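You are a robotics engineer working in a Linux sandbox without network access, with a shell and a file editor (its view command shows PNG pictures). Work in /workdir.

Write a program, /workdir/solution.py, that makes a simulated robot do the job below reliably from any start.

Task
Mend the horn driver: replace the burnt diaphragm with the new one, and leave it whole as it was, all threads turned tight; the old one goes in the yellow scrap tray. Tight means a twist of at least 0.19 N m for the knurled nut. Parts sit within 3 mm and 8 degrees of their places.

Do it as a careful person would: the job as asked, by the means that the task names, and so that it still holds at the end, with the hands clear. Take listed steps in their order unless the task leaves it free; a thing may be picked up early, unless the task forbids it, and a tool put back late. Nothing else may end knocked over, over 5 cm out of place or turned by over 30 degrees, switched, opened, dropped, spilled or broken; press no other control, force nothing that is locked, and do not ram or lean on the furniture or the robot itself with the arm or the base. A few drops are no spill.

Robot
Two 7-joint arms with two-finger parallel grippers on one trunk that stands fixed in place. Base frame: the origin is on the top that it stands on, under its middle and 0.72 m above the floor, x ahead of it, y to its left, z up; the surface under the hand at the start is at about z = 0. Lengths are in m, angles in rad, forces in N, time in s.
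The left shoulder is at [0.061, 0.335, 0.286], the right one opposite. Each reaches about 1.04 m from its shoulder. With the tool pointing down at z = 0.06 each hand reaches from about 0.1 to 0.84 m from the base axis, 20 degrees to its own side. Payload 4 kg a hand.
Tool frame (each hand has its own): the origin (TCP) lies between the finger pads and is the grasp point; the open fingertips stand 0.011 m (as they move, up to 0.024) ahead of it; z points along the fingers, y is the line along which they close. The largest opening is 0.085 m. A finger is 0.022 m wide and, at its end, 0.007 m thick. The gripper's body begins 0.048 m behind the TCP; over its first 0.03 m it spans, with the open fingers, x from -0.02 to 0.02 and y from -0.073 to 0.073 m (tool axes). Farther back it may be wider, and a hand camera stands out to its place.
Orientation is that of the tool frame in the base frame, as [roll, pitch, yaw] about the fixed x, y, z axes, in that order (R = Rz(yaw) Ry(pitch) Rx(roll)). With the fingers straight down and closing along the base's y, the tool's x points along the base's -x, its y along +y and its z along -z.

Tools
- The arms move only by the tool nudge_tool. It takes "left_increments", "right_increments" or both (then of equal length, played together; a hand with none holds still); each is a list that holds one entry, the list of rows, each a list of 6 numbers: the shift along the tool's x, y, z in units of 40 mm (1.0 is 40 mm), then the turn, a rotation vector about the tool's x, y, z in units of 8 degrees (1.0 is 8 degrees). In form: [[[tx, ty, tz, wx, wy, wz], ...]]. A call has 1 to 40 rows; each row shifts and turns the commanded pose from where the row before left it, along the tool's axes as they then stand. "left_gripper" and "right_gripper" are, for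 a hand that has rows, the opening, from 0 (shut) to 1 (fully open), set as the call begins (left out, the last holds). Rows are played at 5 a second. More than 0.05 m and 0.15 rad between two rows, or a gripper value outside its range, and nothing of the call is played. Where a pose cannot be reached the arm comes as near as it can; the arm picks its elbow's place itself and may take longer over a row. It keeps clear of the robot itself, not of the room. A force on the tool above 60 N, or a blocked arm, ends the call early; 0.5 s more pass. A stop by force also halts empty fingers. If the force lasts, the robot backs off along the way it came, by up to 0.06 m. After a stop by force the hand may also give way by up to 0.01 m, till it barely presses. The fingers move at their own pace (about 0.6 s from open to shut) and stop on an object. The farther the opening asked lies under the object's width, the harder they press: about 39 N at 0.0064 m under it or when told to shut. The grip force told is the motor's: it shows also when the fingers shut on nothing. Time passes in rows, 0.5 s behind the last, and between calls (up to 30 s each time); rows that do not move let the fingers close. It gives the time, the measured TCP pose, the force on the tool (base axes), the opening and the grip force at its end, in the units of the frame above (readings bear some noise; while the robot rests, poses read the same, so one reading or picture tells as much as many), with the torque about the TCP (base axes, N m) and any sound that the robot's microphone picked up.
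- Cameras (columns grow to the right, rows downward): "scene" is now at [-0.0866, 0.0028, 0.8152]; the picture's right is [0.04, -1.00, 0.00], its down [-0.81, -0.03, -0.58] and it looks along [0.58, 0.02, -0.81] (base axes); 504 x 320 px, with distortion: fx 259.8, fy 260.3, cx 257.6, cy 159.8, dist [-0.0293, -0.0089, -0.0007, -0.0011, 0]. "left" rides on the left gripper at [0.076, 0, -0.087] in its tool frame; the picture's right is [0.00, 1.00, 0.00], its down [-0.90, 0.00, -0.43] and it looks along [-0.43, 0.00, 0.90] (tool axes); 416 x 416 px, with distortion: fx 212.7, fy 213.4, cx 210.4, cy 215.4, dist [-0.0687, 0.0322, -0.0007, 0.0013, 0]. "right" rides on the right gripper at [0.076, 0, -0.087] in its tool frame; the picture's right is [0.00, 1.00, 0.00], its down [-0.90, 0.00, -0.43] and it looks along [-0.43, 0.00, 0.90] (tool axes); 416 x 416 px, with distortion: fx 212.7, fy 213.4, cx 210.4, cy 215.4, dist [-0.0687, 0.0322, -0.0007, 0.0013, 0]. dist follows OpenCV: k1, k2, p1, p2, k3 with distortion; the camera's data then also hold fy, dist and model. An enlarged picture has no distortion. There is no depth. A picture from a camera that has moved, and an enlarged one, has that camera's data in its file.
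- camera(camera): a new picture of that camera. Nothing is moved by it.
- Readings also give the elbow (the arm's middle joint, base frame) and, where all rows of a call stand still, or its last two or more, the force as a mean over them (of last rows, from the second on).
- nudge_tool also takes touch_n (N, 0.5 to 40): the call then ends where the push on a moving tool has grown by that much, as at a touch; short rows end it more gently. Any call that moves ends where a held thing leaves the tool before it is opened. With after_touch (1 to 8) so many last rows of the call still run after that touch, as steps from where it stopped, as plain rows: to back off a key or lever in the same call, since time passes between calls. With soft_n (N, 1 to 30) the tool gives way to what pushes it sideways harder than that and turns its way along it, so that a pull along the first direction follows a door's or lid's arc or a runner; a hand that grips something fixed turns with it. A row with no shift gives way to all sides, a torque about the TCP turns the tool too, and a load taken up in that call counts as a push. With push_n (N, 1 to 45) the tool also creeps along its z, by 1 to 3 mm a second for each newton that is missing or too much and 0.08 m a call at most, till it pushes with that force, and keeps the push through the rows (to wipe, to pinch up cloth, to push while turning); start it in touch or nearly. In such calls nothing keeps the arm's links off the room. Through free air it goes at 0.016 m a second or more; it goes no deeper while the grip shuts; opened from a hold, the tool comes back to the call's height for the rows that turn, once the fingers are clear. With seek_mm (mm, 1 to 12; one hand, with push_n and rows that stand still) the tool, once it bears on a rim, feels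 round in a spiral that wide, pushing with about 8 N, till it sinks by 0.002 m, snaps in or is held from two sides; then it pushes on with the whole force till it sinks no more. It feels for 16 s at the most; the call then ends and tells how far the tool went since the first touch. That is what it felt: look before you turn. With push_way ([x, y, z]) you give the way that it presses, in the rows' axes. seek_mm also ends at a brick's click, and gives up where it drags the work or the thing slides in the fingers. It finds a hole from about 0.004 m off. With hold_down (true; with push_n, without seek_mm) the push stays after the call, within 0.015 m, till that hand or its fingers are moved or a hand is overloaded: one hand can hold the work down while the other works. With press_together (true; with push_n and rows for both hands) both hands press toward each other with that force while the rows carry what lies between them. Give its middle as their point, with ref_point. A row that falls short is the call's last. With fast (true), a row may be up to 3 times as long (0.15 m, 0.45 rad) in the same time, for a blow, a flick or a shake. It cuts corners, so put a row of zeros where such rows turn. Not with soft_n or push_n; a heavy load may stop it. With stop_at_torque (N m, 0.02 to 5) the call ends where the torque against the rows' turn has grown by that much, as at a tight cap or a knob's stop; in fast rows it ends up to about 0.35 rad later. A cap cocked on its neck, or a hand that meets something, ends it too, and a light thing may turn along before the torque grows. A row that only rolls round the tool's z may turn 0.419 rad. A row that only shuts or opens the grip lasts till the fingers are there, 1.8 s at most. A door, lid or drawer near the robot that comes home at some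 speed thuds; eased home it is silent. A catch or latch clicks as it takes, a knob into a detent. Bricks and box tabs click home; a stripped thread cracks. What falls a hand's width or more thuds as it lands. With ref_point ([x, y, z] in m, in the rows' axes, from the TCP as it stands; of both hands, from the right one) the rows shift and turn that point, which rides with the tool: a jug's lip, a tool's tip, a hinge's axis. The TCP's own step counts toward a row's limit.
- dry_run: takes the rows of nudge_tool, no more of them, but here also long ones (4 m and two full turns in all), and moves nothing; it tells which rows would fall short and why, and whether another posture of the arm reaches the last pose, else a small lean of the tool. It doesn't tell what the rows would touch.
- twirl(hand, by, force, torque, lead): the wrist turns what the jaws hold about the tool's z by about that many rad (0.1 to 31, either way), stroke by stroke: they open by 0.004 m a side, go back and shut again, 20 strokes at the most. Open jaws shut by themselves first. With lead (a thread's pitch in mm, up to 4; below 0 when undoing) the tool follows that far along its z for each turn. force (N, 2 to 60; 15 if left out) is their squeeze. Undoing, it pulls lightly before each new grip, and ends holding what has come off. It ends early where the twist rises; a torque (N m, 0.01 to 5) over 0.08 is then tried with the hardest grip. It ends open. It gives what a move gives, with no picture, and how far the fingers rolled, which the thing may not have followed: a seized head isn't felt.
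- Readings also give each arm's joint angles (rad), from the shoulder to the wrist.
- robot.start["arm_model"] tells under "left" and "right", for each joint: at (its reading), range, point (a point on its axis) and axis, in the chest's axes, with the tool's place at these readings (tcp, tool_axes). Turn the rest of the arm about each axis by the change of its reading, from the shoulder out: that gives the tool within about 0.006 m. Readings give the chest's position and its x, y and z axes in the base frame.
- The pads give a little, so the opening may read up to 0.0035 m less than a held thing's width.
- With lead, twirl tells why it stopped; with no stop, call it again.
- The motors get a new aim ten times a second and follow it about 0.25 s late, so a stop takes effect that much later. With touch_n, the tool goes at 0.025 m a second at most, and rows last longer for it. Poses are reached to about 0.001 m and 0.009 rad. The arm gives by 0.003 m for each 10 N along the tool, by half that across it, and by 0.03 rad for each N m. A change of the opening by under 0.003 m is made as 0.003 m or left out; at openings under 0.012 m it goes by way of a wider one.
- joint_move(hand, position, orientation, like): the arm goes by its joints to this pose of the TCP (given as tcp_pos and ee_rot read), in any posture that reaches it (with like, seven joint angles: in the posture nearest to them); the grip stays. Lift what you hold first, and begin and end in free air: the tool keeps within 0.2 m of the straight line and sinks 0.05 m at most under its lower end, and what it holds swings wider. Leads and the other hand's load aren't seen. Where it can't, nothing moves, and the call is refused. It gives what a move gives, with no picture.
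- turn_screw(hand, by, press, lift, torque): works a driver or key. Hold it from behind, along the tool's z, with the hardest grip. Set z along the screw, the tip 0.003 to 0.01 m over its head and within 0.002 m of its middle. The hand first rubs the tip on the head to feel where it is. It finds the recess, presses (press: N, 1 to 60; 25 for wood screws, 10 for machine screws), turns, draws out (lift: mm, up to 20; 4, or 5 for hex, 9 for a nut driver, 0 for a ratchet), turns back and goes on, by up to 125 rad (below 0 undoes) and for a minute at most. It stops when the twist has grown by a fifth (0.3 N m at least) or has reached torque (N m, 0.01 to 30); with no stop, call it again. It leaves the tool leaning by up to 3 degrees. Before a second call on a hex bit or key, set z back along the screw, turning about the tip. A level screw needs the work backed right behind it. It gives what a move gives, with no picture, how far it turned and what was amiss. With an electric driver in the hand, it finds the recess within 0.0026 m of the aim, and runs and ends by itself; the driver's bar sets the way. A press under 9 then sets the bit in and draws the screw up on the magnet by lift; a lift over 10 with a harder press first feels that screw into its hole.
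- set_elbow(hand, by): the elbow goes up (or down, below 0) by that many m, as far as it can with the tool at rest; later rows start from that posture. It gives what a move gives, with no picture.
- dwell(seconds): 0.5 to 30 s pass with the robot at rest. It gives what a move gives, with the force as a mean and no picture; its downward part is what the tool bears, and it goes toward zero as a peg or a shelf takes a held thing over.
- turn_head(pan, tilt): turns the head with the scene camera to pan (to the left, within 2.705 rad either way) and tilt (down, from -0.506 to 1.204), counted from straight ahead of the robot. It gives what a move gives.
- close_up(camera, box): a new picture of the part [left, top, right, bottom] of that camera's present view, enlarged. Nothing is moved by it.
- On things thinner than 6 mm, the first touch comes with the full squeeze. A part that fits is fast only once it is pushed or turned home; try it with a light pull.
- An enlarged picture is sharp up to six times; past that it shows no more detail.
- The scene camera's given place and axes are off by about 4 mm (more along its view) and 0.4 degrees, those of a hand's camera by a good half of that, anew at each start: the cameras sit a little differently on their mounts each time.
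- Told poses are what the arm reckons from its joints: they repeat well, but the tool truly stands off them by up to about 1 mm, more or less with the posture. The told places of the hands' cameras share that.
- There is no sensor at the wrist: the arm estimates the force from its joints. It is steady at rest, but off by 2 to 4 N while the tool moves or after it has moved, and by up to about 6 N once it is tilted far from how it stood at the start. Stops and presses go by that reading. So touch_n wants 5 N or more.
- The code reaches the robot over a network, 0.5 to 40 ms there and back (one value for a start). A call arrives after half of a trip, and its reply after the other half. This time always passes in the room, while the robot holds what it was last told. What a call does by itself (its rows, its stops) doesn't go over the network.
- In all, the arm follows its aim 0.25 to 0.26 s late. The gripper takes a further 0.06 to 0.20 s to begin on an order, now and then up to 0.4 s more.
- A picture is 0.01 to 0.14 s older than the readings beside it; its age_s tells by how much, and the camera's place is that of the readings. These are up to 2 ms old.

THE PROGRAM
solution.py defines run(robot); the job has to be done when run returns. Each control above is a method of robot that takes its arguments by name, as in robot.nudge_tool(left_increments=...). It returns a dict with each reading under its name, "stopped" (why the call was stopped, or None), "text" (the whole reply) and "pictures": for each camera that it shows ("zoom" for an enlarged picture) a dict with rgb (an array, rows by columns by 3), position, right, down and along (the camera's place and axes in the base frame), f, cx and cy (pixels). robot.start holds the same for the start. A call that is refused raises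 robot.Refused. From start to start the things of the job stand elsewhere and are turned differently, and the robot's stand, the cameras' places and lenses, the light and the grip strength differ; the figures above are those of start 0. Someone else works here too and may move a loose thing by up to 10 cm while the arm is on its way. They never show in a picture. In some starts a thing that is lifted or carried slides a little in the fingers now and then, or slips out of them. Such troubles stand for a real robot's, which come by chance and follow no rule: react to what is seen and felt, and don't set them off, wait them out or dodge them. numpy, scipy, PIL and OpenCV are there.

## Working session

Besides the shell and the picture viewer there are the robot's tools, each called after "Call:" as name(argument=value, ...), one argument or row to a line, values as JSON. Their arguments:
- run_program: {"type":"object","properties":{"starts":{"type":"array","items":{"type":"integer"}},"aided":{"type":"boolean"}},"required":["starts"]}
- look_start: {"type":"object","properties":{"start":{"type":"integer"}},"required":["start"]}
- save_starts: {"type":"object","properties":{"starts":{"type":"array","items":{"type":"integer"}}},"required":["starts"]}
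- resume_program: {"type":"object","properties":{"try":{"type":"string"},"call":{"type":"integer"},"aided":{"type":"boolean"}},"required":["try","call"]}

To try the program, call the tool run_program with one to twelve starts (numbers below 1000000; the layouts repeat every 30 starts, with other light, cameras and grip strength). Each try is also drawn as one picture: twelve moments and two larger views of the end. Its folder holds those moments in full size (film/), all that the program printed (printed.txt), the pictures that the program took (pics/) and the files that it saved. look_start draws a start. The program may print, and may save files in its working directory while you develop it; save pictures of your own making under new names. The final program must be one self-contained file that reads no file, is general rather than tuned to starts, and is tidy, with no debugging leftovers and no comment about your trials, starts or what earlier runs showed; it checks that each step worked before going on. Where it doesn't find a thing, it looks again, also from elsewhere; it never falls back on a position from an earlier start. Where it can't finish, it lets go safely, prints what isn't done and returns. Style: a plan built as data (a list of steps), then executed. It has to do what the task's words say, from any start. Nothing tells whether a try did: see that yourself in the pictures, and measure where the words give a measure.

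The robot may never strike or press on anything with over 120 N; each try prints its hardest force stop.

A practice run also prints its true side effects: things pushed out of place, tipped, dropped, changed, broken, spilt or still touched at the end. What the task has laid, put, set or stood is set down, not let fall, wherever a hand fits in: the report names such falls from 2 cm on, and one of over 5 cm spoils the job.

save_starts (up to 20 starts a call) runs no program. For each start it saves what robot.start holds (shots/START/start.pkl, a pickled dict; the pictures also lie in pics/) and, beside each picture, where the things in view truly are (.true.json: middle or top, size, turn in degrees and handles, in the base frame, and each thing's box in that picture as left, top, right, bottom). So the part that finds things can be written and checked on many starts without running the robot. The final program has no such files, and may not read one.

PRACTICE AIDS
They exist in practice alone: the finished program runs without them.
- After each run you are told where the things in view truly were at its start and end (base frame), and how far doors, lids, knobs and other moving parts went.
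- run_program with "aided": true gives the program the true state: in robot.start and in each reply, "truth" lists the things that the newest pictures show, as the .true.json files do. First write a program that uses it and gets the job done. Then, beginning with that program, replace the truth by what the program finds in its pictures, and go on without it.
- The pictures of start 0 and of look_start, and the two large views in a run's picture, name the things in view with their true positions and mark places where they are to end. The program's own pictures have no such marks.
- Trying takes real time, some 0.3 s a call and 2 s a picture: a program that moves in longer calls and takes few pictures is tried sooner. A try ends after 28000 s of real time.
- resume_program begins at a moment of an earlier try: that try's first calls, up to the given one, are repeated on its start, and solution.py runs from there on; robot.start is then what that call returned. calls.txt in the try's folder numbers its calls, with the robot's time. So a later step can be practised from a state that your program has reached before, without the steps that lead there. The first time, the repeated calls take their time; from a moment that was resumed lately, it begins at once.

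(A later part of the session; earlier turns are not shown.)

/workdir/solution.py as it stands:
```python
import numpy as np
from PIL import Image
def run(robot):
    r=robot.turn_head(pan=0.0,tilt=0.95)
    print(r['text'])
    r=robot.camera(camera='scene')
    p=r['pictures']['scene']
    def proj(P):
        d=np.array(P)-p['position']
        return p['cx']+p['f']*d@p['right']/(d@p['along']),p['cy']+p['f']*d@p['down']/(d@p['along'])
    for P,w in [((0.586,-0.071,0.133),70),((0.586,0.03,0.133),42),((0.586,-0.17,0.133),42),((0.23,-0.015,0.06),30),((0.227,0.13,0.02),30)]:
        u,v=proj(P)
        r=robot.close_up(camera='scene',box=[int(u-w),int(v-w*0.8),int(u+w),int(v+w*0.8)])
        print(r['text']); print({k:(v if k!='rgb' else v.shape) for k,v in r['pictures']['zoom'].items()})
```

Call:
run_program(
  starts=[4],
  aided=true,
)

```text
start 4: the program ran to its end; ended at 1 s after 7 calls; force stops 0; side effects: none; picture: runs/003_start4/film.png
truly, at the start (base frame, m): diaphragm middle [0.227, 0.13, 0.019], turned 45.0 degrees; fibre spacer middle [0.23, -0.015, 0.064], turned -90.0 degrees; driver cover middle [0.23, -0.015, 0.081], turned -90.0 degrees; knurled nut middle [0.23, 0.028, 0.083], turned -90.0 degrees; knurled nut middle [0.23, -0.058, 0.083], turned -90.0 degrees; burnt diaphragm middle [0.23, -0.015, 0.059], turned -90.0 degrees; yellow scrap tray top [0.338, -0.14, 0.016], turned -90.0 degrees; scrap tray middle [0.338, -0.14, 0.024], turned -90.0 degrees; driver leaflet middle [0.586, -0.071, 0.133], turned -89.0 degrees; yellow duster middle [0.401, -0.411, 0.017], its own corners [[0.402, -0.505, 0.001], [0.387, -0.399, 0.001], [0.468, -0.315, 0.001], [0.467, -0.492, 0.001]], 30% lying open; teal t-shirt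 middle [0.462, 0.362, 0.026], its own corners (two of the hem, then the upper outer ends) [[0.568, 0.31, 0.002], [0.474, 0.405, 0.002], [0.471, 0.374, 0.006], [0.506, 0.273, 0.001]], the middle of its top edge [0.396, 0.377, 0.004], 22% lying open; driver magnet middle [0.23, -0.015, 0.051], turned -90.0 degrees; driver job board middle [0.26, -0.015, 0.006], turned -90.0 degrees
truly, at the end (base frame, m): diaphragm middle [0.227, 0.13, 0.019], turned 45.0 degrees; fibre spacer middle [0.23, -0.015, 0.064], turned -90.0 degrees; driver cover middle [0.23, -0.015, 0.081], turned -90.0 degrees; knurled nut middle [0.23, 0.028, 0.083], turned -90.0 degrees; knurled nut middle [0.23, -0.058, 0.083], turned -90.0 degrees; burnt diaphragm middle [0.23, -0.015, 0.059], turned -90.0 degrees; yellow scrap tray top [0.338, -0.14, 0.016], turned -90.0 degrees; scrap tray middle [0.338, -0.14, 0.024], turned -90.0 degrees; driver leaflet middle [0.586, -0.071, 0.133], turned -89.0 degrees; yellow duster middle [0.401, -0.411, 0.017], its own corners [[0.402, -0.505, 0.001], [0.387, -0.399, 0.001], [0.468, -0.315, 0.001], [0.467, -0.492, 0.001]], 30% lying open; teal t-shirt middle [0.462, 0.362, 0.026], its own corners (two of the hem, then the upper outer ends) [[0.568, 0.31, 0.002], [0.474, 0.405, 0.002], [0.471, 0.374, 0.006], [0.506, 0.273, 0.001]], the middle of its top edge [0.396, 0.377, 0.004], 22% lying open; driver magnet middle [0.23, -0.015, 0.051], turned -90.0 degrees; driver job board middle [0.26, -0.015, 0.006], turned -90.0 degrees
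clock: 1.2
left_tcp_pos: [0.4286, 0.166, 0.2932]
left_ee_rot: [-3.141, 0.0, -3.141]
left_ft_force: [0.0, -0.1, -0.2]
left_wrist_torque: [0.0, 0.01, 0.0]
left_finger_gap: 0.0851
left_finger_force: 0.1
left_joint angles: [-0.115, 0.326, -0.719, 1.6, 0.22, 1.297, 2.503]
left_elbow: [0.1891, 0.352, 0.6862]
right_tcp_pos: [0.3969, -0.2321, 0.2853]
right_ee_rot: [3.14, 0.002, -3.14]
right_ft_force: [-0.1, 0.0, -0.1]
right_wrist_torque: [0.01, -0.01, -0.02]
right_finger_gap: 0.0851
right_finger_force: 0.1
right_joint angles: [-0.682, 0.37, -1.285, 1.765, 0.37, 1.286, 2.452]
right_elbow: [0.167, -0.43, 0.6799]
chest position: [-0.0001, -0.0001, 0.2857]
chest axes: [[1.0, 0.0, 0.0], [0.0, 1.0, 0.0], [0.0, 0.0, 1.0]]
head pan, tilt: [0.002, 0.951]
2.83 times; it has an f, cx and cy of its own
{'position': array([-8.660e-02,  1.000e-04,  8.151e-01]), 'right': array([ 0.0013, -1.    ,  0.    ]), 'down': array([-0.8139, -0.0011, -0.5809]), 'along': array([ 5.809e-01,  8.000e-04, -8.139e-01]), 'f': 711.4, 'cx': 198.8, 'cy': 275.7, 'age_s': 0.041, 'rgb': (319, 504, 3)}
4.76 times; it has an f, cx and cy of its own
{'position': array([-8.660e-02,  1.000e-04,  8.151e-01]), 'right': array([ 0.0013, -1.    ,  0.    ]), 'down': array([-0.8139, -0.0011, -0.581 ]), 'along': array([ 5.810e-01,  7.000e-04, -8.139e-01]), 'f': 1195.4, 'cx': 292.8, 'cy': 351.2, 'age_s': 0.015, 'rgb': (319, 504, 3)}
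4.74 times; it has an f, cx and cy of its own
{'position': array([-8.660e-02,  1.000e-04,  8.151e-01]), 'right': array([ 0.0013, -1.    ,  0.    ]), 'down': array([-0.8139, -0.001 , -0.581 ]), 'along': array([ 5.810e-01,  7.000e-04, -8.139e-01]), 'f': 1190.7, 'cx': 35.1, 'cy': 351.1, 'age_s': 0.032, 'rgb': (319, 504, 3)}
6.61 times; it has an f, cx and cy of its own
{'position': array([-8.660e-02,  1.000e-04,  8.151e-01]), 'right': array([ 0.0013, -1.    ,  0.    ]), 'down': array([-0.8139, -0.001 , -0.581 ]), 'along': array([ 5.810e-01,  7.000e-04, -8.139e-01]), 'f': 1660.9, 'cx': 222.5, 'cy': -212.4, 'age_s': 0.028, 'rgb': (319, 504, 3)}
6.59 times; it has an f, cx and cy of its own
{'position': array([-8.660e-02,  1.000e-04,  8.151e-01]), 'right': array([ 0.0013, -1.    ,  0.    ]), 'down': array([-0.8139, -0.001 , -0.581 ]), 'along': array([ 5.810e-01,  7.000e-04, -8.139e-01]), 'f': 1654.9, 'cx': 513.9, 'cy': -251.1, 'age_s': 0.045, 'rgb': (319, 504, 3)}
```

```bash
cd /workdir; ls -R runs/003_start4 | head -60; cat runs/003_start4/calls.txt; cat > mm.py <<'E'
import sys,numpy as np
from PIL import Image, ImageDraw
# mm.py out cols scale files...
out,cols,sc=sys.argv[1],int(sys.argv[2]),float(sys.argv[3]); fs=sys.argv[4:]
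ims=[Image.open(f).convert('RGB') for f in fs]
ims=[i.resize((int(i.width*sc),int(i.height*sc)),Image.LANCZOS) for i in ims]
w=max(i.width for i in ims);h=max(i.height for i in ims)
M=Image.new('RGB',(w*cols,h*((len(ims)+cols-1)//cols)))
for k,i in enumerate(ims):
    ImageDraw.Draw(i).text((2,2),fs[k].split('/')[-1],fill=(0,255,0))
    M.paste(i,(w*(k%cols),h*(k//cols)))
M.save(out)
E
python3 mm.py pics/a.png 2 1.5 runs/003_start4/pics/*zoom*.png
```

```text
runs/003_start4:
calls.txt
film
film.png
pics
printed.txt
solution.py

runs/003_start4/film:
00_0s.png
01_0s.png
02_0s.png
03_1s.png
04_1s.png
05_1s.png
06_1s.png
07_1s.png
08_1s.png
09_1s.png
10_1s.png
11_1s.png

runs/003_start4/pics:
000_left.json
000_left.png
000_right.json
000_right.png
000_scene.json
000_scene.png
002_scene.json
002_scene.png
003_zoom.json
003_zoom.png
004_zoom.json
004_zoom.png
005_zoom.json
005_zoom.png
006_zoom.json
006_zoom.png
007_zoom.json
007_zoom.png
1 1.2 s turn_head
2 1.2 s camera
3 1.2 s close_up
4 1.3 s close_up
5 1.3 s close_up
6 1.4 s close_up
7 1.4 s close_up
```

View /workdir/pics/a.png

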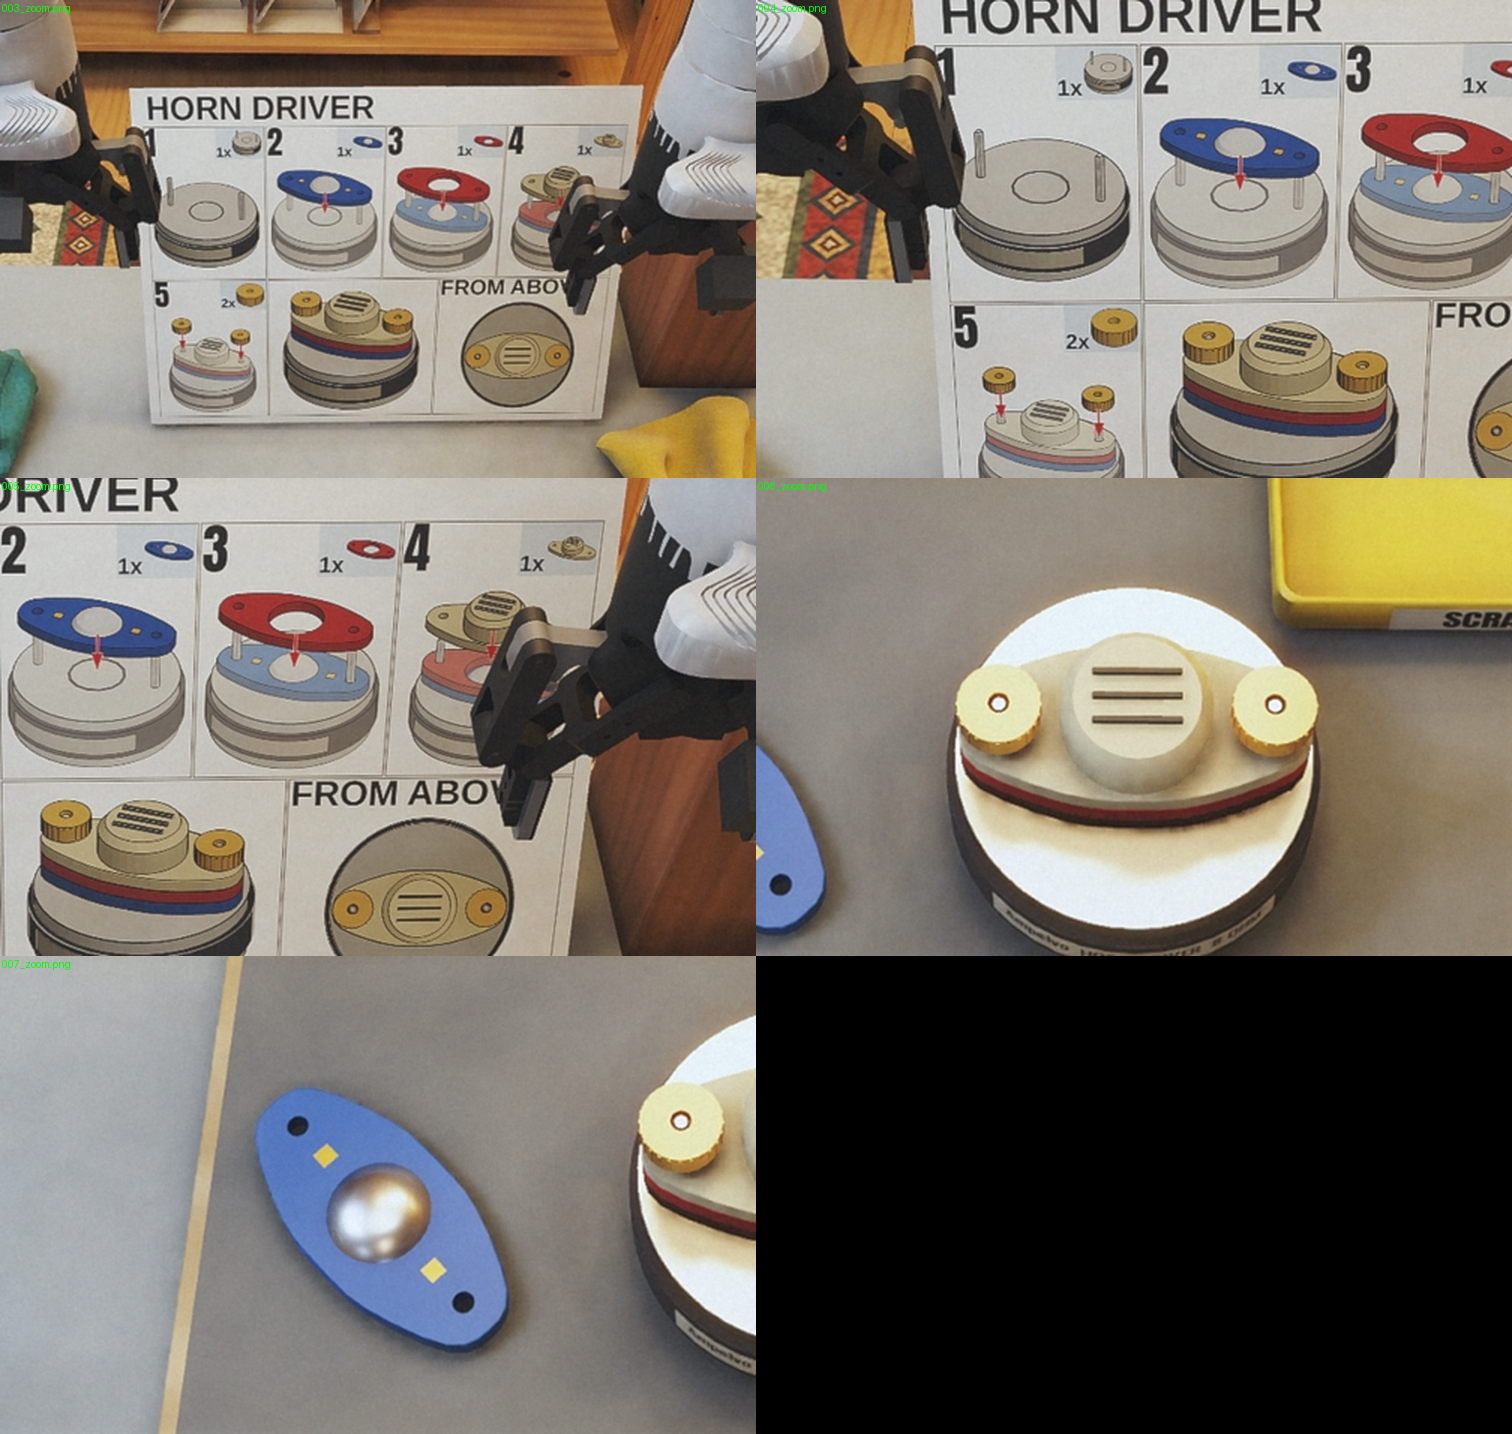

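```bash
cd /workdir; mkdir -p dev; cat > dev/lib0.py <<'E'
import numpy as np, pickle
from scipy.spatial.transform import Rotation as Rot
np.set_printoptions(precision=4,suppress=True,linewidth=200)
def down(psi):
    c,s=np.cos(psi),np.sin(psi)
    return np.array([[c,s,0],[s,-c,0],[0,0,-1.]])
class Arm:
    def __init__(s,robot,side):
        s.robot=robot;s.side=side;s.r=robot.start
    def g(s,k): return np.array(s.r[s.side+'_'+k])
    @property
    def p(s): return s.g('tcp_pos')
    @property
    def R(s): return Rot.from_euler('xyz',s.g('ee_rot')).as_matrix()
    @property
    def psi(s): return np.arctan2(s.R[1,0],s.R[0,0])
    def rows(s,rows,gap=None,**kw):
        a={s.side+'_increments':[[list(map(float,r)) for r in rows]]}
        if gap is not None: a[s.side+'_gripper']=float(np.clip(gap/0.085,0,1))
        s.r=s.robot.nudge_tool(**a,**kw); return s.r
    def plan(s,p,R,step=0.03,turn=0.13,dpsi=None):
        p0,R0=s.p,s.R
        w=Rot.from_matrix(R@R0.T).as_rotvec()
        if dpsi is not None:
            w0=np.array([0,0,dpsi]); w1=Rot.from_matrix(R@(Rot.from_rotvec(w0).as_matrix()@R0).T).as_rotvec()
        else: w0=np.zeros(3);w1=w
        n=int(max(1,np.ceil(np.linalg.norm(p-p0)/step),np.ceil((np.linalg.norm(w0)+np.linalg.norm(w1))/turn)))
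        rows=[];pa,Ra=p0,R0
        for i in range(1,n+1):
            t=i/n;pb=p0+(p-p0)*t;Rb=Rot.from_rotvec(w1*t).as_matrix()@Rot.from_rotvec(w0*t).as_matrix()@R0
            rows.append(np.r_[Ra.T@(pb-pa)/0.04,Rot.from_matrix(Ra.T@Rb).as_rotvec()/np.radians(8)]);pa,Ra=pb,Rb
        return rows
    def go(s,p,R=None,gap=None,step=0.03,turn=0.13,dpsi=None,hold=0,**kw):
        R=s.R if R is None else R
        rows=s.plan(np.array(p,float),R,step,turn,dpsi)+[np.zeros(6)]*hold
        s.rows(rows,gap,**kw); s.tgt=np.array(p);s.Rt=R
        return s.r
    def show(s,tag=''):
        extra=[l for l in s.r['text'].split('\n') if not l.startswith(('left_','right_','chest','head','clock'))]
        print(tag,'t',s.r['clock'],'p',s.p,'rot',s.g('ee_rot'),'F',s.g('ft_force'),'T',s.g('wrist_torque'),'gap',s.g('finger_gap'),s.g('finger_force'),'q7',s.g('joint angles')[6],s.r['stopped'],extra)
def truth(r,names=None):
    for t in r.get('truth',[]):
        if names is None or t['name'] in names: print('    ',t['name'],t.get('centre'),t.get('yaw'),t.get('tilt'),t.get('foot_top_z'))
def proj(p,P):
    d=np.array(P)-p['position']
    return p['cx']+p['f']*d@p['right']/(d@p['along']),p['cy']+p['f']*d@p['down']/(d@p['along'])
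def zoom(robot,cam,p,P,w):
    u,v=proj(p,P)
    return robot.close_up(camera=cam,box=[int(u-w),int(v-w),int(u+w),int(v+w)])
E
cat > dev/e1.py <<'E'
def run(robot):
    L=Arm(robot,'left');A=Arm(robot,'right')
    L.go([0.30,0.42,0.42]);L.show('L');print(list(L.r.keys()), list(L.r['pictures'].keys()))
    A.r=L.r
    C=np.array([0.515,-0.07,0.089])
    for psi,h in [(np.pi,0.07),(np.pi/2,0.07),(0,0.07),(0,0.03)]:
        R=down(psi)
        A.go(C+[0,0,h]-R[:,0]*0.03,R);A.show('go')
        A.rows([np.zeros(6)]*2);A.show('zero')
        A.go(A.tgt,R);A.show('again')
        p=robot.camera(camera='right')['pictures']['right']
        zoom(robot,'right',p,C,100)
        for sg in (-1,1): r=zoom(robot,'right',p,C+[sg*0.043,0,0],35)
        print(r.keys())
    N=C+[0.043,0,0]
    A.go(N+[0,0,0.04],down(0),gap=0.036);A.show('above')
    A.go(N+[0,0,0.014],down(0),step=0.01);A.show('down')
    A.go(N+[0,0,0.014],down(0),step=0.01);A.show('down')
    truth(robot.camera(camera='right'),['knurled nut'])
    A.r=robot.twirl(hand='right',by=-3.0,force=20,torque=0.6,lead=-1.0);A.show('twirl')
    truth(robot.camera(camera='right'),['knurled nut','driver magnet'])
E
cat dev/lib0.py dev/e1.py > solution.py
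```

```text
(no output)
```

Call:
run_program(
  starts=[0],
  aided=true,
)

```text
start 0: the program ran to its end; ended at 39 s after 35 calls; force stops 0; side effects: hd cover is still touched; picture: runs/004_start0/film.png
truly, at the start (base frame, m): diaphragm middle [0.374, -0.027, 0.019], turned -13.0 degrees; fibre spacer middle [0.515, -0.07, 0.064], turned 0.0 degrees; driver cover middle [0.515, -0.07, 0.081], turned 0.0 degrees; knurled nut middle [0.472, -0.07, 0.083], turned 0.0 degrees; knurled nut middle [0.558, -0.07, 0.083], turned 0.0 degrees; burnt diaphragm middle [0.515, -0.07, 0.059], turned 0.0 degrees; yellow scrap tray top [0.64, 0.038, 0.016], turned 0.0 degrees; driver leaflet middle [0.521, 0.269, 0.133], turned -7.0 degrees; driver magnet middle [0.515, -0.07, 0.051], turned 0.0 degrees; driver job board middle [0.515, -0.04, 0.006], turned 0.0 degrees; scrap tray middle [0.64, 0.038, 0.024], turned 0.0 degrees; teal t-shirt middle [0.138, 0.162, 0.026], its own corners (two of the hem, then the upper outer ends) [[0.19, 0.268, 0.002], [0.095, 0.174, 0.002], [0.126, 0.171, 0.006], [0.227, 0.206, 0.001]], the middle of its top edge [0.123, 0.096, 0.004], 22% lying open
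truly, at the end (base frame, m): diaphragm middle [0.374, -0.027, 0.019], turned -13.0 degrees; fibre spacer middle [0.515, -0.07, 0.064], turned 0.0 degrees; driver cover middle [0.515, -0.07, 0.081], turned 0.0 degrees; knurled nut middle [0.472, -0.07, 0.083], turned 0.0 degrees; knurled nut middle [0.558, -0.07, 0.083], turned 68.0 degrees; burnt diaphragm middle [0.515, -0.07, 0.059], turned 0.0 degrees; yellow scrap tray top [0.64, 0.038, 0.016], turned 0.0 degrees; driver magnet middle [0.515, -0.07, 0.051], turned 0.0 degrees; driver job board middle [0.515, -0.04, 0.006], turned 0.0 degrees; scrap tray middle [0.64, 0.038, 0.024], turned 0.0 degrees; driver leaflet middle [0.521, 0.269, 0.133], turned -7.0 degrees; yellow duster middle [0.911, 0.101, 0.017], its own corners [[1.005, 0.102, 0.001], [0.9, 0.087, 0.001], [0.815, 0.167, 0.001], [0.992, 0.166, 0.001]], 30% lying open
ht joints allow a turn about the tool's z of: [3.316, -4.363]"]
zero t 16.8 p [ 0.4858 -0.0696  0.1593] rot [3.14  0.004 0.   ] F [-0.6 -0.6  2.8] T [ 0.04  0.11 -0.05] gap 0.0851 0.0 q7 -0.49 None ["right joints allow a turn about the tool's z of: [3.316, -4.363]"]
again t 17.5 p [ 0.4846 -0.0697  0.1582] rot [3.138 0.004 0.   ] F [-0.3 -0.2  2. ] T [-0.09  0.12 -0.11] gap 0.0851 0.2 q7 -0.492 None ["right joints allow a turn about the tool's z of: [3.316, -4.538]"]
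dict_keys(['stopped', 'text', '5.74 times; it has an f, cx and cy of its own', 'truth', 'pictures'])
go t 18.6 p [ 0.4853 -0.0699  0.1198] rot [ 3.14  -0.005  0.   ] F [-1.   1.2  0. ] T [-0.36 -0.13  0.09] gap 0.0851 0.0 q7 -0.49 None ["right joints allow a turn about the tool's z of: [3.316, -4.538]"]
zero t 19.6 p [ 0.4851 -0.07    0.1201] rot [ 3.14  -0.007  0.   ] F [-1.1  1.1  0.2] T [-0.37 -0.14  0.11] gap 0.0851 0.1 q7 -0.49 None ["right joints allow a turn about the tool's z of: [3.316, -4.538]"]
again t 20.3 p [ 0.4853 -0.0702  0.119 ] rot [-3.135  0.003  0.   ] F [-2.1  1.5  1.1] T [-0.44 -0.27  0.06] gap 0.0851 0.0 q7 -0.478 None ["right joints allow a turn about the tool's z of: [3.316, -4.363]"]
dict_keys(['stopped', 'text', '5.75 times; it has an f, cx and cy of its own', 'truth', 'pictures'])
above t 21.6 p [ 0.5583 -0.0707  0.1284] rot [3.14  0.005 0.   ] F [-1.4  0.8  1.2] T [-0.47 -0.14  0.08] gap 0.0365 0.1 q7 -0.422 None ["right joints allow a turn about the tool's z of: [3.142, -4.189]"]
down t 22.7 p [ 0.557  -0.0696  0.1025] rot [ 3.138 -0.005  0.002] F [-1.2  0.1  1.2] T [-0.35  0.04  0.05] gap 0.0365 0.0 q7 -0.426 None ["right joints allow a turn about the tool's z of: [3.142, -4.189]"]
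down t 23.4 p [ 0.5584 -0.0696  0.103 ] rot [ 3.14  -0.007  0.002] F [-2.2  0.5  1.5] T [-0.34 -0.12 -0.05] gap 0.0365 0.0 q7 -0.424 None ["right joints allow a turn about the tool's z of: [3.142, -4.189]"]
     knurled nut [0.472, -0.07, 0.083] 0.0 0 [0.076, 0.09]
     knurled nut [0.558, -0.07, 0.083] 0.0 0 [0.076, 0.09]
twirl t 39.3 p [ 0.5618 -0.0688  0.1042] rot [ 3.136 -0.007  0.932] F [ 3.2  0.2 -0.2] T [-0.17 -0.11  0.  ] gap 0.0392 0.1 q7 0.358 the twist at the wrist rose to the torque asked for ['fingers rolled: -1.396', 'strokes: 2', 'stopped: the twist at the wrist rose to the torque asked for']
     knurled nut [0.472, -0.07, 0.083] 0.0 0 [0.076, 0.09]
     knurled nut [0.558, -0.07, 0.083] 68.0 0 [0.076, 0.09]
     driver magnet [0.515, -0.07, 0.051] 0.0 0 [0.012, 0.089]
```

```bash
cd /workdir; head -12 runs/004_start0/printed.txt | cut -c1-700; ls runs/004_start0/pics/*.png | xargs -n1 basename | tr '\n' ' '; python3 mm.py pics/a.png 4 1 $(ls runs/004_start0/pics/*.png | tail -n +4)
```

```text
L t 3.8 p [0.2994 0.4214 0.4194] rot [-3.138  0.002  3.14 ] F [ 1.9 -0.1 -1.8] T [-0.01  0.25 -0.14] gap 0.0851 0.0 q7 3.005 None ["left joints allow a turn about the tool's z of: [0.698, -6.283]"]
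['stopped', 'text', 'clock', 'left_tcp_pos', 'left_ee_rot', 'left_ft_force', 'left_wrist_torque', 'left_finger_gap', 'left_finger_force', 'left_joint angles', 'left_elbow', 'right_tcp_pos', 'right_ee_rot', 'right_ft_force', 'right_wrist_torque', 'right_finger_gap', 'right_finger_force', 'right_joint angles', 'right_elbow', "left joints allow a turn about the tool's z of", 'chest position', 'chest axes', 'head pan, tilt', 'truth', 'pictures'] []
go t 6.0 p [ 0.5455 -0.0693  0.1589] rot [-3.141  0.     3.14 ] F [0.6 0.9 1. ] T [-0.22  0.12  0.18] gap 0.0851 0.1 q7 2.293 None ["right joints allow a turn about the tool's z of: [6.283, -1.047]"]
zero t 6.9 p [ 0.5454 -0.0699  0.1591] rot [3.14  0.002 3.14 ] F [0.2 1.1 0.6] T [-0.2   0.08  0.18] gap 0.0851 0.1 q7 2.293 None ["right joints allow a turn about the tool's z of: [6.283, -1.047]"]
again t 7.6 p [ 0.5453 -0.0699  0.159 ] rot [3.14  0.002 3.14 ] F [0.2 1.  0.5] T [-0.18  0.08  0.19] gap 0.0851 0.2 q7 2.293 None ["right joints allow a turn about the tool's z of: [6.283, -1.047]"]
dict_keys(['stopped', 'text', '5.90 times; it has an f, cx and cy of its own', 'truth', 'pictures'])
go t 10.9 p [ 0.5144 -0.1007  0.1588] rot [-3.14   0.     1.571] F [-1.1  1.3  1.4] T [-0.33 -0.11  0.  ] gap 0.0851 0.0 q7 0.944 None ["right joints allow a turn about the tool's z of: [4.887, -2.793]"]
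zero t 11.9 p [ 0.5146 -0.1008  0.159 ] rot [-3.141  0.     1.573] F [-1.   1.3  1.4] T [-0.33 -0.1   0.  ] gap 0.0851 0.1 q7 0.948 None ["right joints allow a turn about the tool's z of: [4.887, -2.793]"]
again t 12.6 p [ 0.5145 -0.0994  0.159 ] rot [-3.141  0.     1.573] F [-1.1  1.4  1.7] T [-0.33 -0.14  0.01] gap 0.0851 0.1 q7 0.944 None ["right joints allow a turn about the tool's z of: [4.887, -2.793]"]
dict_keys(['stopped', 'text', '5.83 times; it has an f, cx and cy of its own', 'truth', 'pictures'])
go t 15.9 p [ 0.4858 -0.0695  0.1592] rot [ 3.14   0.003 -0.003] F [-0.7 -0.7  2.7] T [ 0.05  0.11 -0.04] gap 0.0851 0.1 q7 -0.492 None ["right joints allow a turn about the tool's z of: [3.316, -4.363]"]
zero t 16.8 p [ 0.4858 -0.0696  0.1593] rot [3.14  0.004 0.   ] F [-0.6 -0.6  2.8] T [ 0.04  0.11 -0.05] gap 0.0851 0.0 q7 -0.49 None ["right joints allow a turn about the tool's z of: [3.316, -4.363]"]
000_left.png 000_right.png 000_scene.png 006_right.png 007_zoom.png 008_zoom.png 009_zoom.png 014_right.png 015_zoom.png 016_zoom.png 017_zoom.png 022_right.png 023_zoom.png 024_zoom.png 025_zoom.png 029_right.png 030_zoom.png 031_zoom.png 032_zoom.png 037_right.png 040_right.png 
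```

View /workdir/pics/a.png

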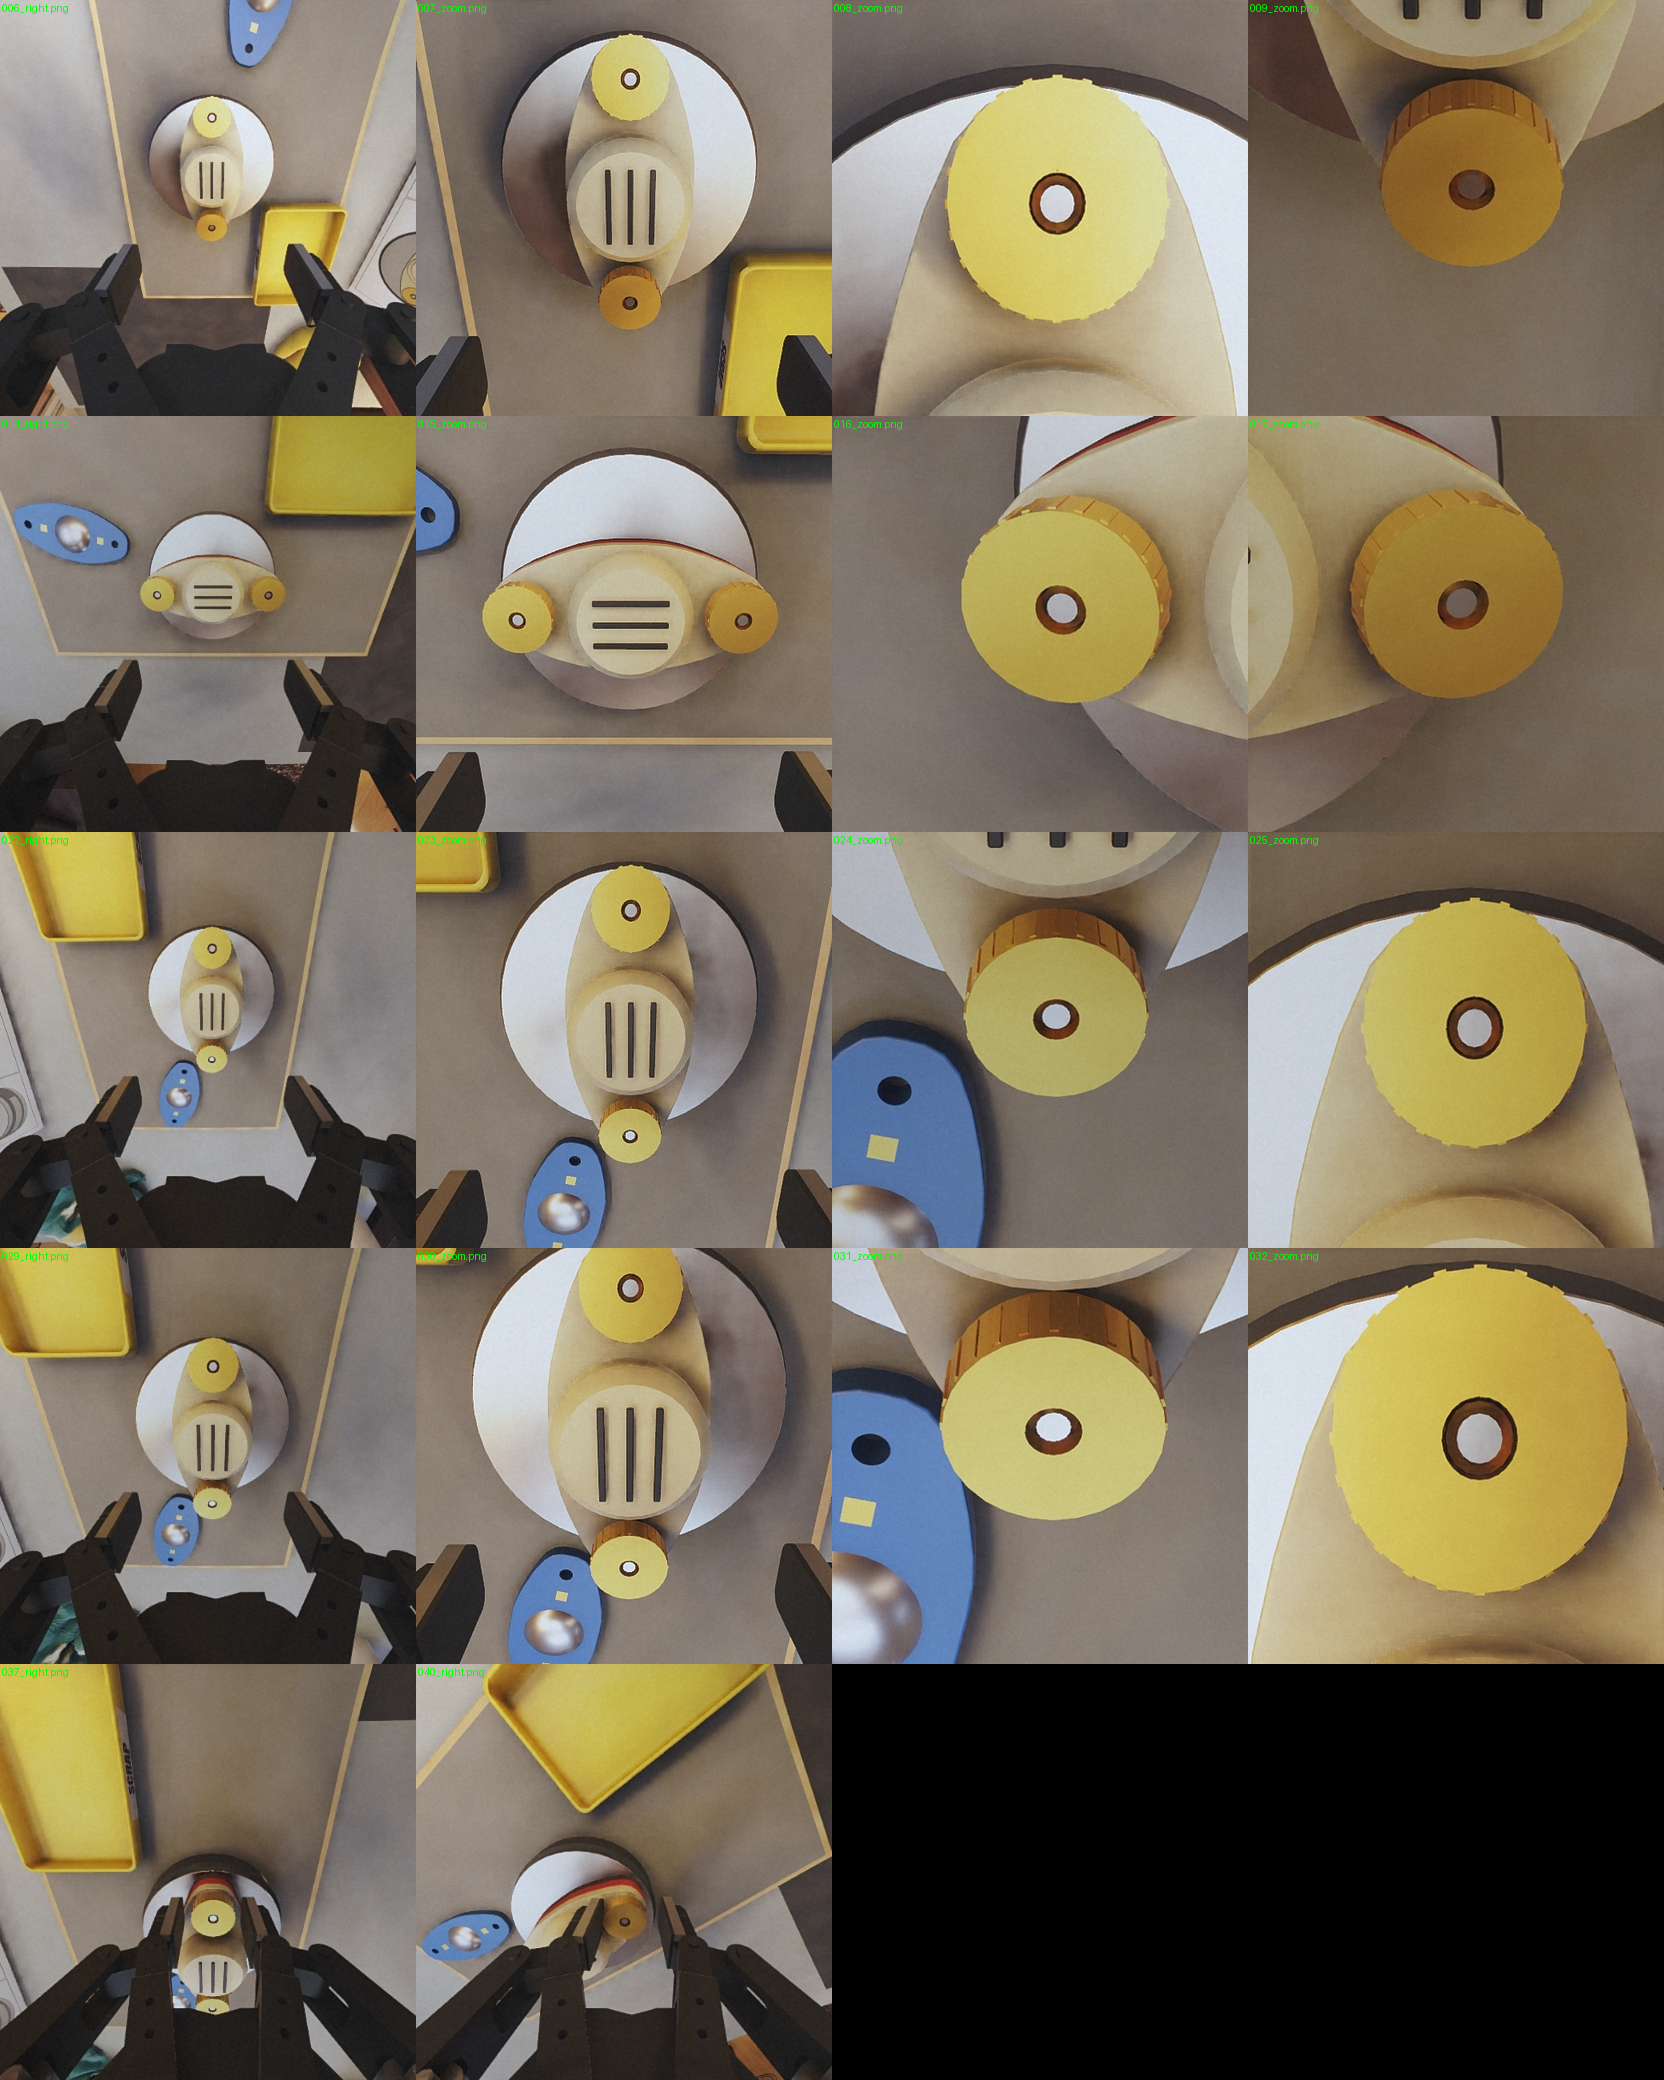

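```bash
cd /workdir; cat > dev/e2.py <<'E'
import time
def run(robot):
    L=Arm(robot,'left');A=Arm(robot,'right')
    L.go([0.30,0.42,0.42])
    A.r=L.r
    C=np.array([0.515,-0.07,0.089])
    N=C+[0.043,0,0]
    A.go(N+[0,0,0.05],down(0),gap=0.034,dpsi=-np.pi);A.show('above')
    def b(tag): print(tag,A.r['clock'],(A.p-N)*1000,A.g('ee_rot'),A.g('ft_force'),A.g('wrist_torque'),A.g('finger_gap'),A.g('finger_force'),A.r['stopped'],round(time.time()%1000,1),[l for l in A.r['text'].split('\n') if not l.startswith(('left','right','chest','head','clock'))])
    for i in range(4):
        A.rows([[0.25,0,0,0,0,0]]);b('+')
        A.rows([[-0.25,0,0,0,0,0]]);b('-')
    for i in range(5):
        A.rows([[0.3/40,0,0,0,0,0]]);b('+.3x')
    for i in range(5):
        A.rows([[0,0.3/40,0,0,0,0]]);b('+.3y')
    A.r=robot.dwell(seconds=2);b('dwell')
    A.go(N+[0,0,0.014],down(-0.55),step=0.01);b('down')
    A.go(N+[0,0,0.014],down(-0.55),step=0.01);b('down')
    d=1.1/np.radians(8)
    for i in range(12):
        A.rows([[0]*6]+[[0,0,0,0,0,-d/4]]*4,gap=0.018);b('turn')
        if i%3==0: truth(robot.camera(camera='right'),['knurled nut'])
        A.rows([[0]*6]+[[0,0,0,0,0,d/3]]*3,gap=0.032);b('back')
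    truth(robot.camera(camera='right'),['knurled nut','driver magnet'])
E
cat dev/lib0.py dev/e2.py > solution.py
```

```text
(no output)
```

Call:
run_program(
  starts=[0],
  aided=true,
)

```text
start 0: the program ran to its end; ended at 71 s after 52 calls; force stops 0; side effects: none; picture: runs/005_start0/film.png
truly, at the start (base frame, m): diaphragm middle [0.374, -0.027, 0.019], turned -13.0 degrees; fibre spacer middle [0.515, -0.07, 0.064], turned 0.0 degrees; driver cover middle [0.515, -0.07, 0.081], turned 0.0 degrees; knurled nut middle [0.472, -0.07, 0.083], turned 0.0 degrees; knurled nut middle [0.558, -0.07, 0.083], turned 0.0 degrees; burnt diaphragm middle [0.515, -0.07, 0.059], turned 0.0 degrees; yellow scrap tray top [0.64, 0.038, 0.016], turned 0.0 degrees; driver leaflet middle [0.521, 0.269, 0.133], turned -7.0 degrees; driver magnet middle [0.515, -0.07, 0.051], turned 0.0 degrees; driver job board middle [0.515, -0.04, 0.006], turned 0.0 degrees; scrap tray middle [0.64, 0.038, 0.024], turned 0.0 degrees; teal t-shirt middle [0.138, 0.162, 0.026], its own corners (two of the hem, then the upper outer ends) [[0.19, 0.268, 0.002], [0.095, 0.174, 0.002], [0.126, 0.171, 0.006], [0.227, 0.206, 0.001]], the middle of its top edge [0.123, 0.096, 0.004], 22% lying open
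truly, at the end (base frame, m): diaphragm middle [0.374, -0.027, 0.019], turned -13.0 degrees; fibre spacer middle [0.515, -0.07, 0.064], turned 0.0 degrees; driver cover middle [0.515, -0.07, 0.081], turned 0.0 degrees; knurled nut middle [0.472, -0.07, 0.083], turned 0.0 degrees; knurled nut middle [0.558, -0.07, 0.085], turned 39.0 degrees; burnt diaphragm middle [0.515, -0.07, 0.059], turned 0.0 degrees; yellow scrap tray top [0.64, 0.038, 0.016], turned 0.0 degrees; driver magnet middle [0.515, -0.07, 0.051], turned 0.0 degrees; driver job board middle [0.515, -0.04, 0.006], turned 0.0 degrees; scrap tray middle [0.64, 0.038, 0.024], turned 0.0 degrees; driver leaflet middle [0.521, 0.269, 0.133], turned -7.0 degrees; yellow duster middle [0.911, 0.101, 0.017], its own corners [[1.005, 0.102, 0.001], [0.9, 0.087, 0.001], [0.815, 0.167, 0.001], [0.992, 0.166, 0.001]], 30% lying open
.7] [-0.28  0.12 -0.11] 0.0253 37.2 None 615.8 []
     knurled nut [0.472, -0.07, 0.083] 0.0 0 [0.076, 0.09]
     knurled nut [0.558, -0.07, 0.084] -106.0 0 [0.077, 0.091]
back 42.3 [ 0.3  0.6 14.4] [-3.14   0.    -0.547] [-0.1  2.9  0.1] [-0.57  0.01 -0.09] 0.0323 0.0 None 619.3 []
turn 44.0 [ 0.   0.1 14.4] [ 3.136 -0.003  0.558] [-2.   1.7  1.2] [-0.39 -0.16  0.03] 0.0253 38.3 None 625.3 []
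back 45.7 [ 0.1  1.1 14.1] [-3.141 -0.002 -0.555] [-0.1  1.7  0.5] [-0.36  0.01  0.01] 0.032 0.1 None 628.4 []
turn 47.5 [-0.2 -0.1 13.7] [ 3.138 -0.002  0.56 ] [-4.6  0.   1.9] [-0.25  0.01 -0.07] 0.0253 38.4 None 634.4 []
back 49.4 [ 0.1  0.8 14.4] [-3.14  -0.002 -0.548] [-1.9  1.7  1.8] [-0.36 -0.22 -0.02] 0.0323 0.0 None 637.3 []
turn 51.1 [-0.4 -0.4 14.4] [ 3.137 -0.004  0.559] [-2.8 -0.2  1.3] [-0.36  0.12 -0.01] 0.0256 37.7 None 642.1 []
     knurled nut [0.472, -0.07, 0.083] 0.0 0 [0.076, 0.09]
     knurled nut [0.558, -0.07, 0.084] 82.0 0 [0.077, 0.091]
back 53.1 [ 0.2  0.4 14. ] [ 3.141 -0.002 -0.548] [0.4 1.4 0.5] [-0.35  0.08 -0.02] 0.0323 0.0 None 645.4 []
turn 55.1 [ 0.   0.  14.2] [ 3.136 -0.004  0.557] [-3.   1.3  1.5] [-0.42 -0.27  0.16] 0.0256 37.1 None 651.1 []
back 56.8 [ 0.4  0.3 14.3] [-3.138  0.    -0.55 ] [-0.4  0.  -0.2] [-0.19 -0.09 -0.17] 0.0317 0.0 None 653.2 []
turn 58.7 [ 0.1  0.1 14.5] [ 3.134 -0.004  0.558] [-1.7  0.1  1.2] [-0.47 -0.12 -0.11] 0.0259 38.2 None 658.5 []
back 60.6 [ 0.4  0.3 14.2] [-3.138  0.    -0.546] [-1.2  1.6 -0.2] [-0.31 -0.07  0.03] 0.0317 0.1 None 661.4 []
turn 62.3 [ 0.2  0.  14.5] [ 3.137 -0.004  0.555] [-2.7  0.4  2.6] [-0.4  -0.11 -0.03] 0.0259 37.9 None 666.6 []
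     knurled nut [0.472, -0.07, 0.083] 0.0 0 [0.076, 0.09]
     knurled nut [0.558, -0.07, 0.085] -89.0 0 [0.078, 0.092]
back 64.1 [ 0.3  1.2 14.8] [-3.14  -0.004 -0.55 ] [-1.3  0.6 -0.4] [-0.24 -0.15 -0.04] 0.0317 0.1 None 669.4 []
turn 65.8 [ 0.1  0.1 14.5] [ 3.136 -0.003  0.557] [-2.1  1.8  1.2] [-0.41 -0.06  0.06] 0.0259 37.5 None 675.0 []
back 67.7 [ 0.3  0.5 13.5] [ 3.141 -0.004 -0.546] [-1.2  0.9  1.3] [-0.45 -0.29  0.06] 0.0323 0.0 None 677.9 []
turn 69.4 [ 0.   0.2 14.5] [ 3.134 -0.003  0.555] [-2.2  1.1  0.3] [-0.42 -0.24  0.03] 0.0256 37.8 None 683.3 []
back 71.1 [ 1.   0.4 15.2] [-3.138 -0.003 -0.553] [0.3 0.5 0.8] [-0.15  0.12 -0.12] 0.0323 0.1 None 686.2 []
     knurled nut [0.472, -0.07, 0.083] 0.0 0 [0.076, 0.09]
     knurled nut [0.558, -0.07, 0.085] 39.0 0 [0.078, 0.092]
     driver magnet [0.515, -0.07, 0.051] 0.0 0 [0.012, 0.089]
```

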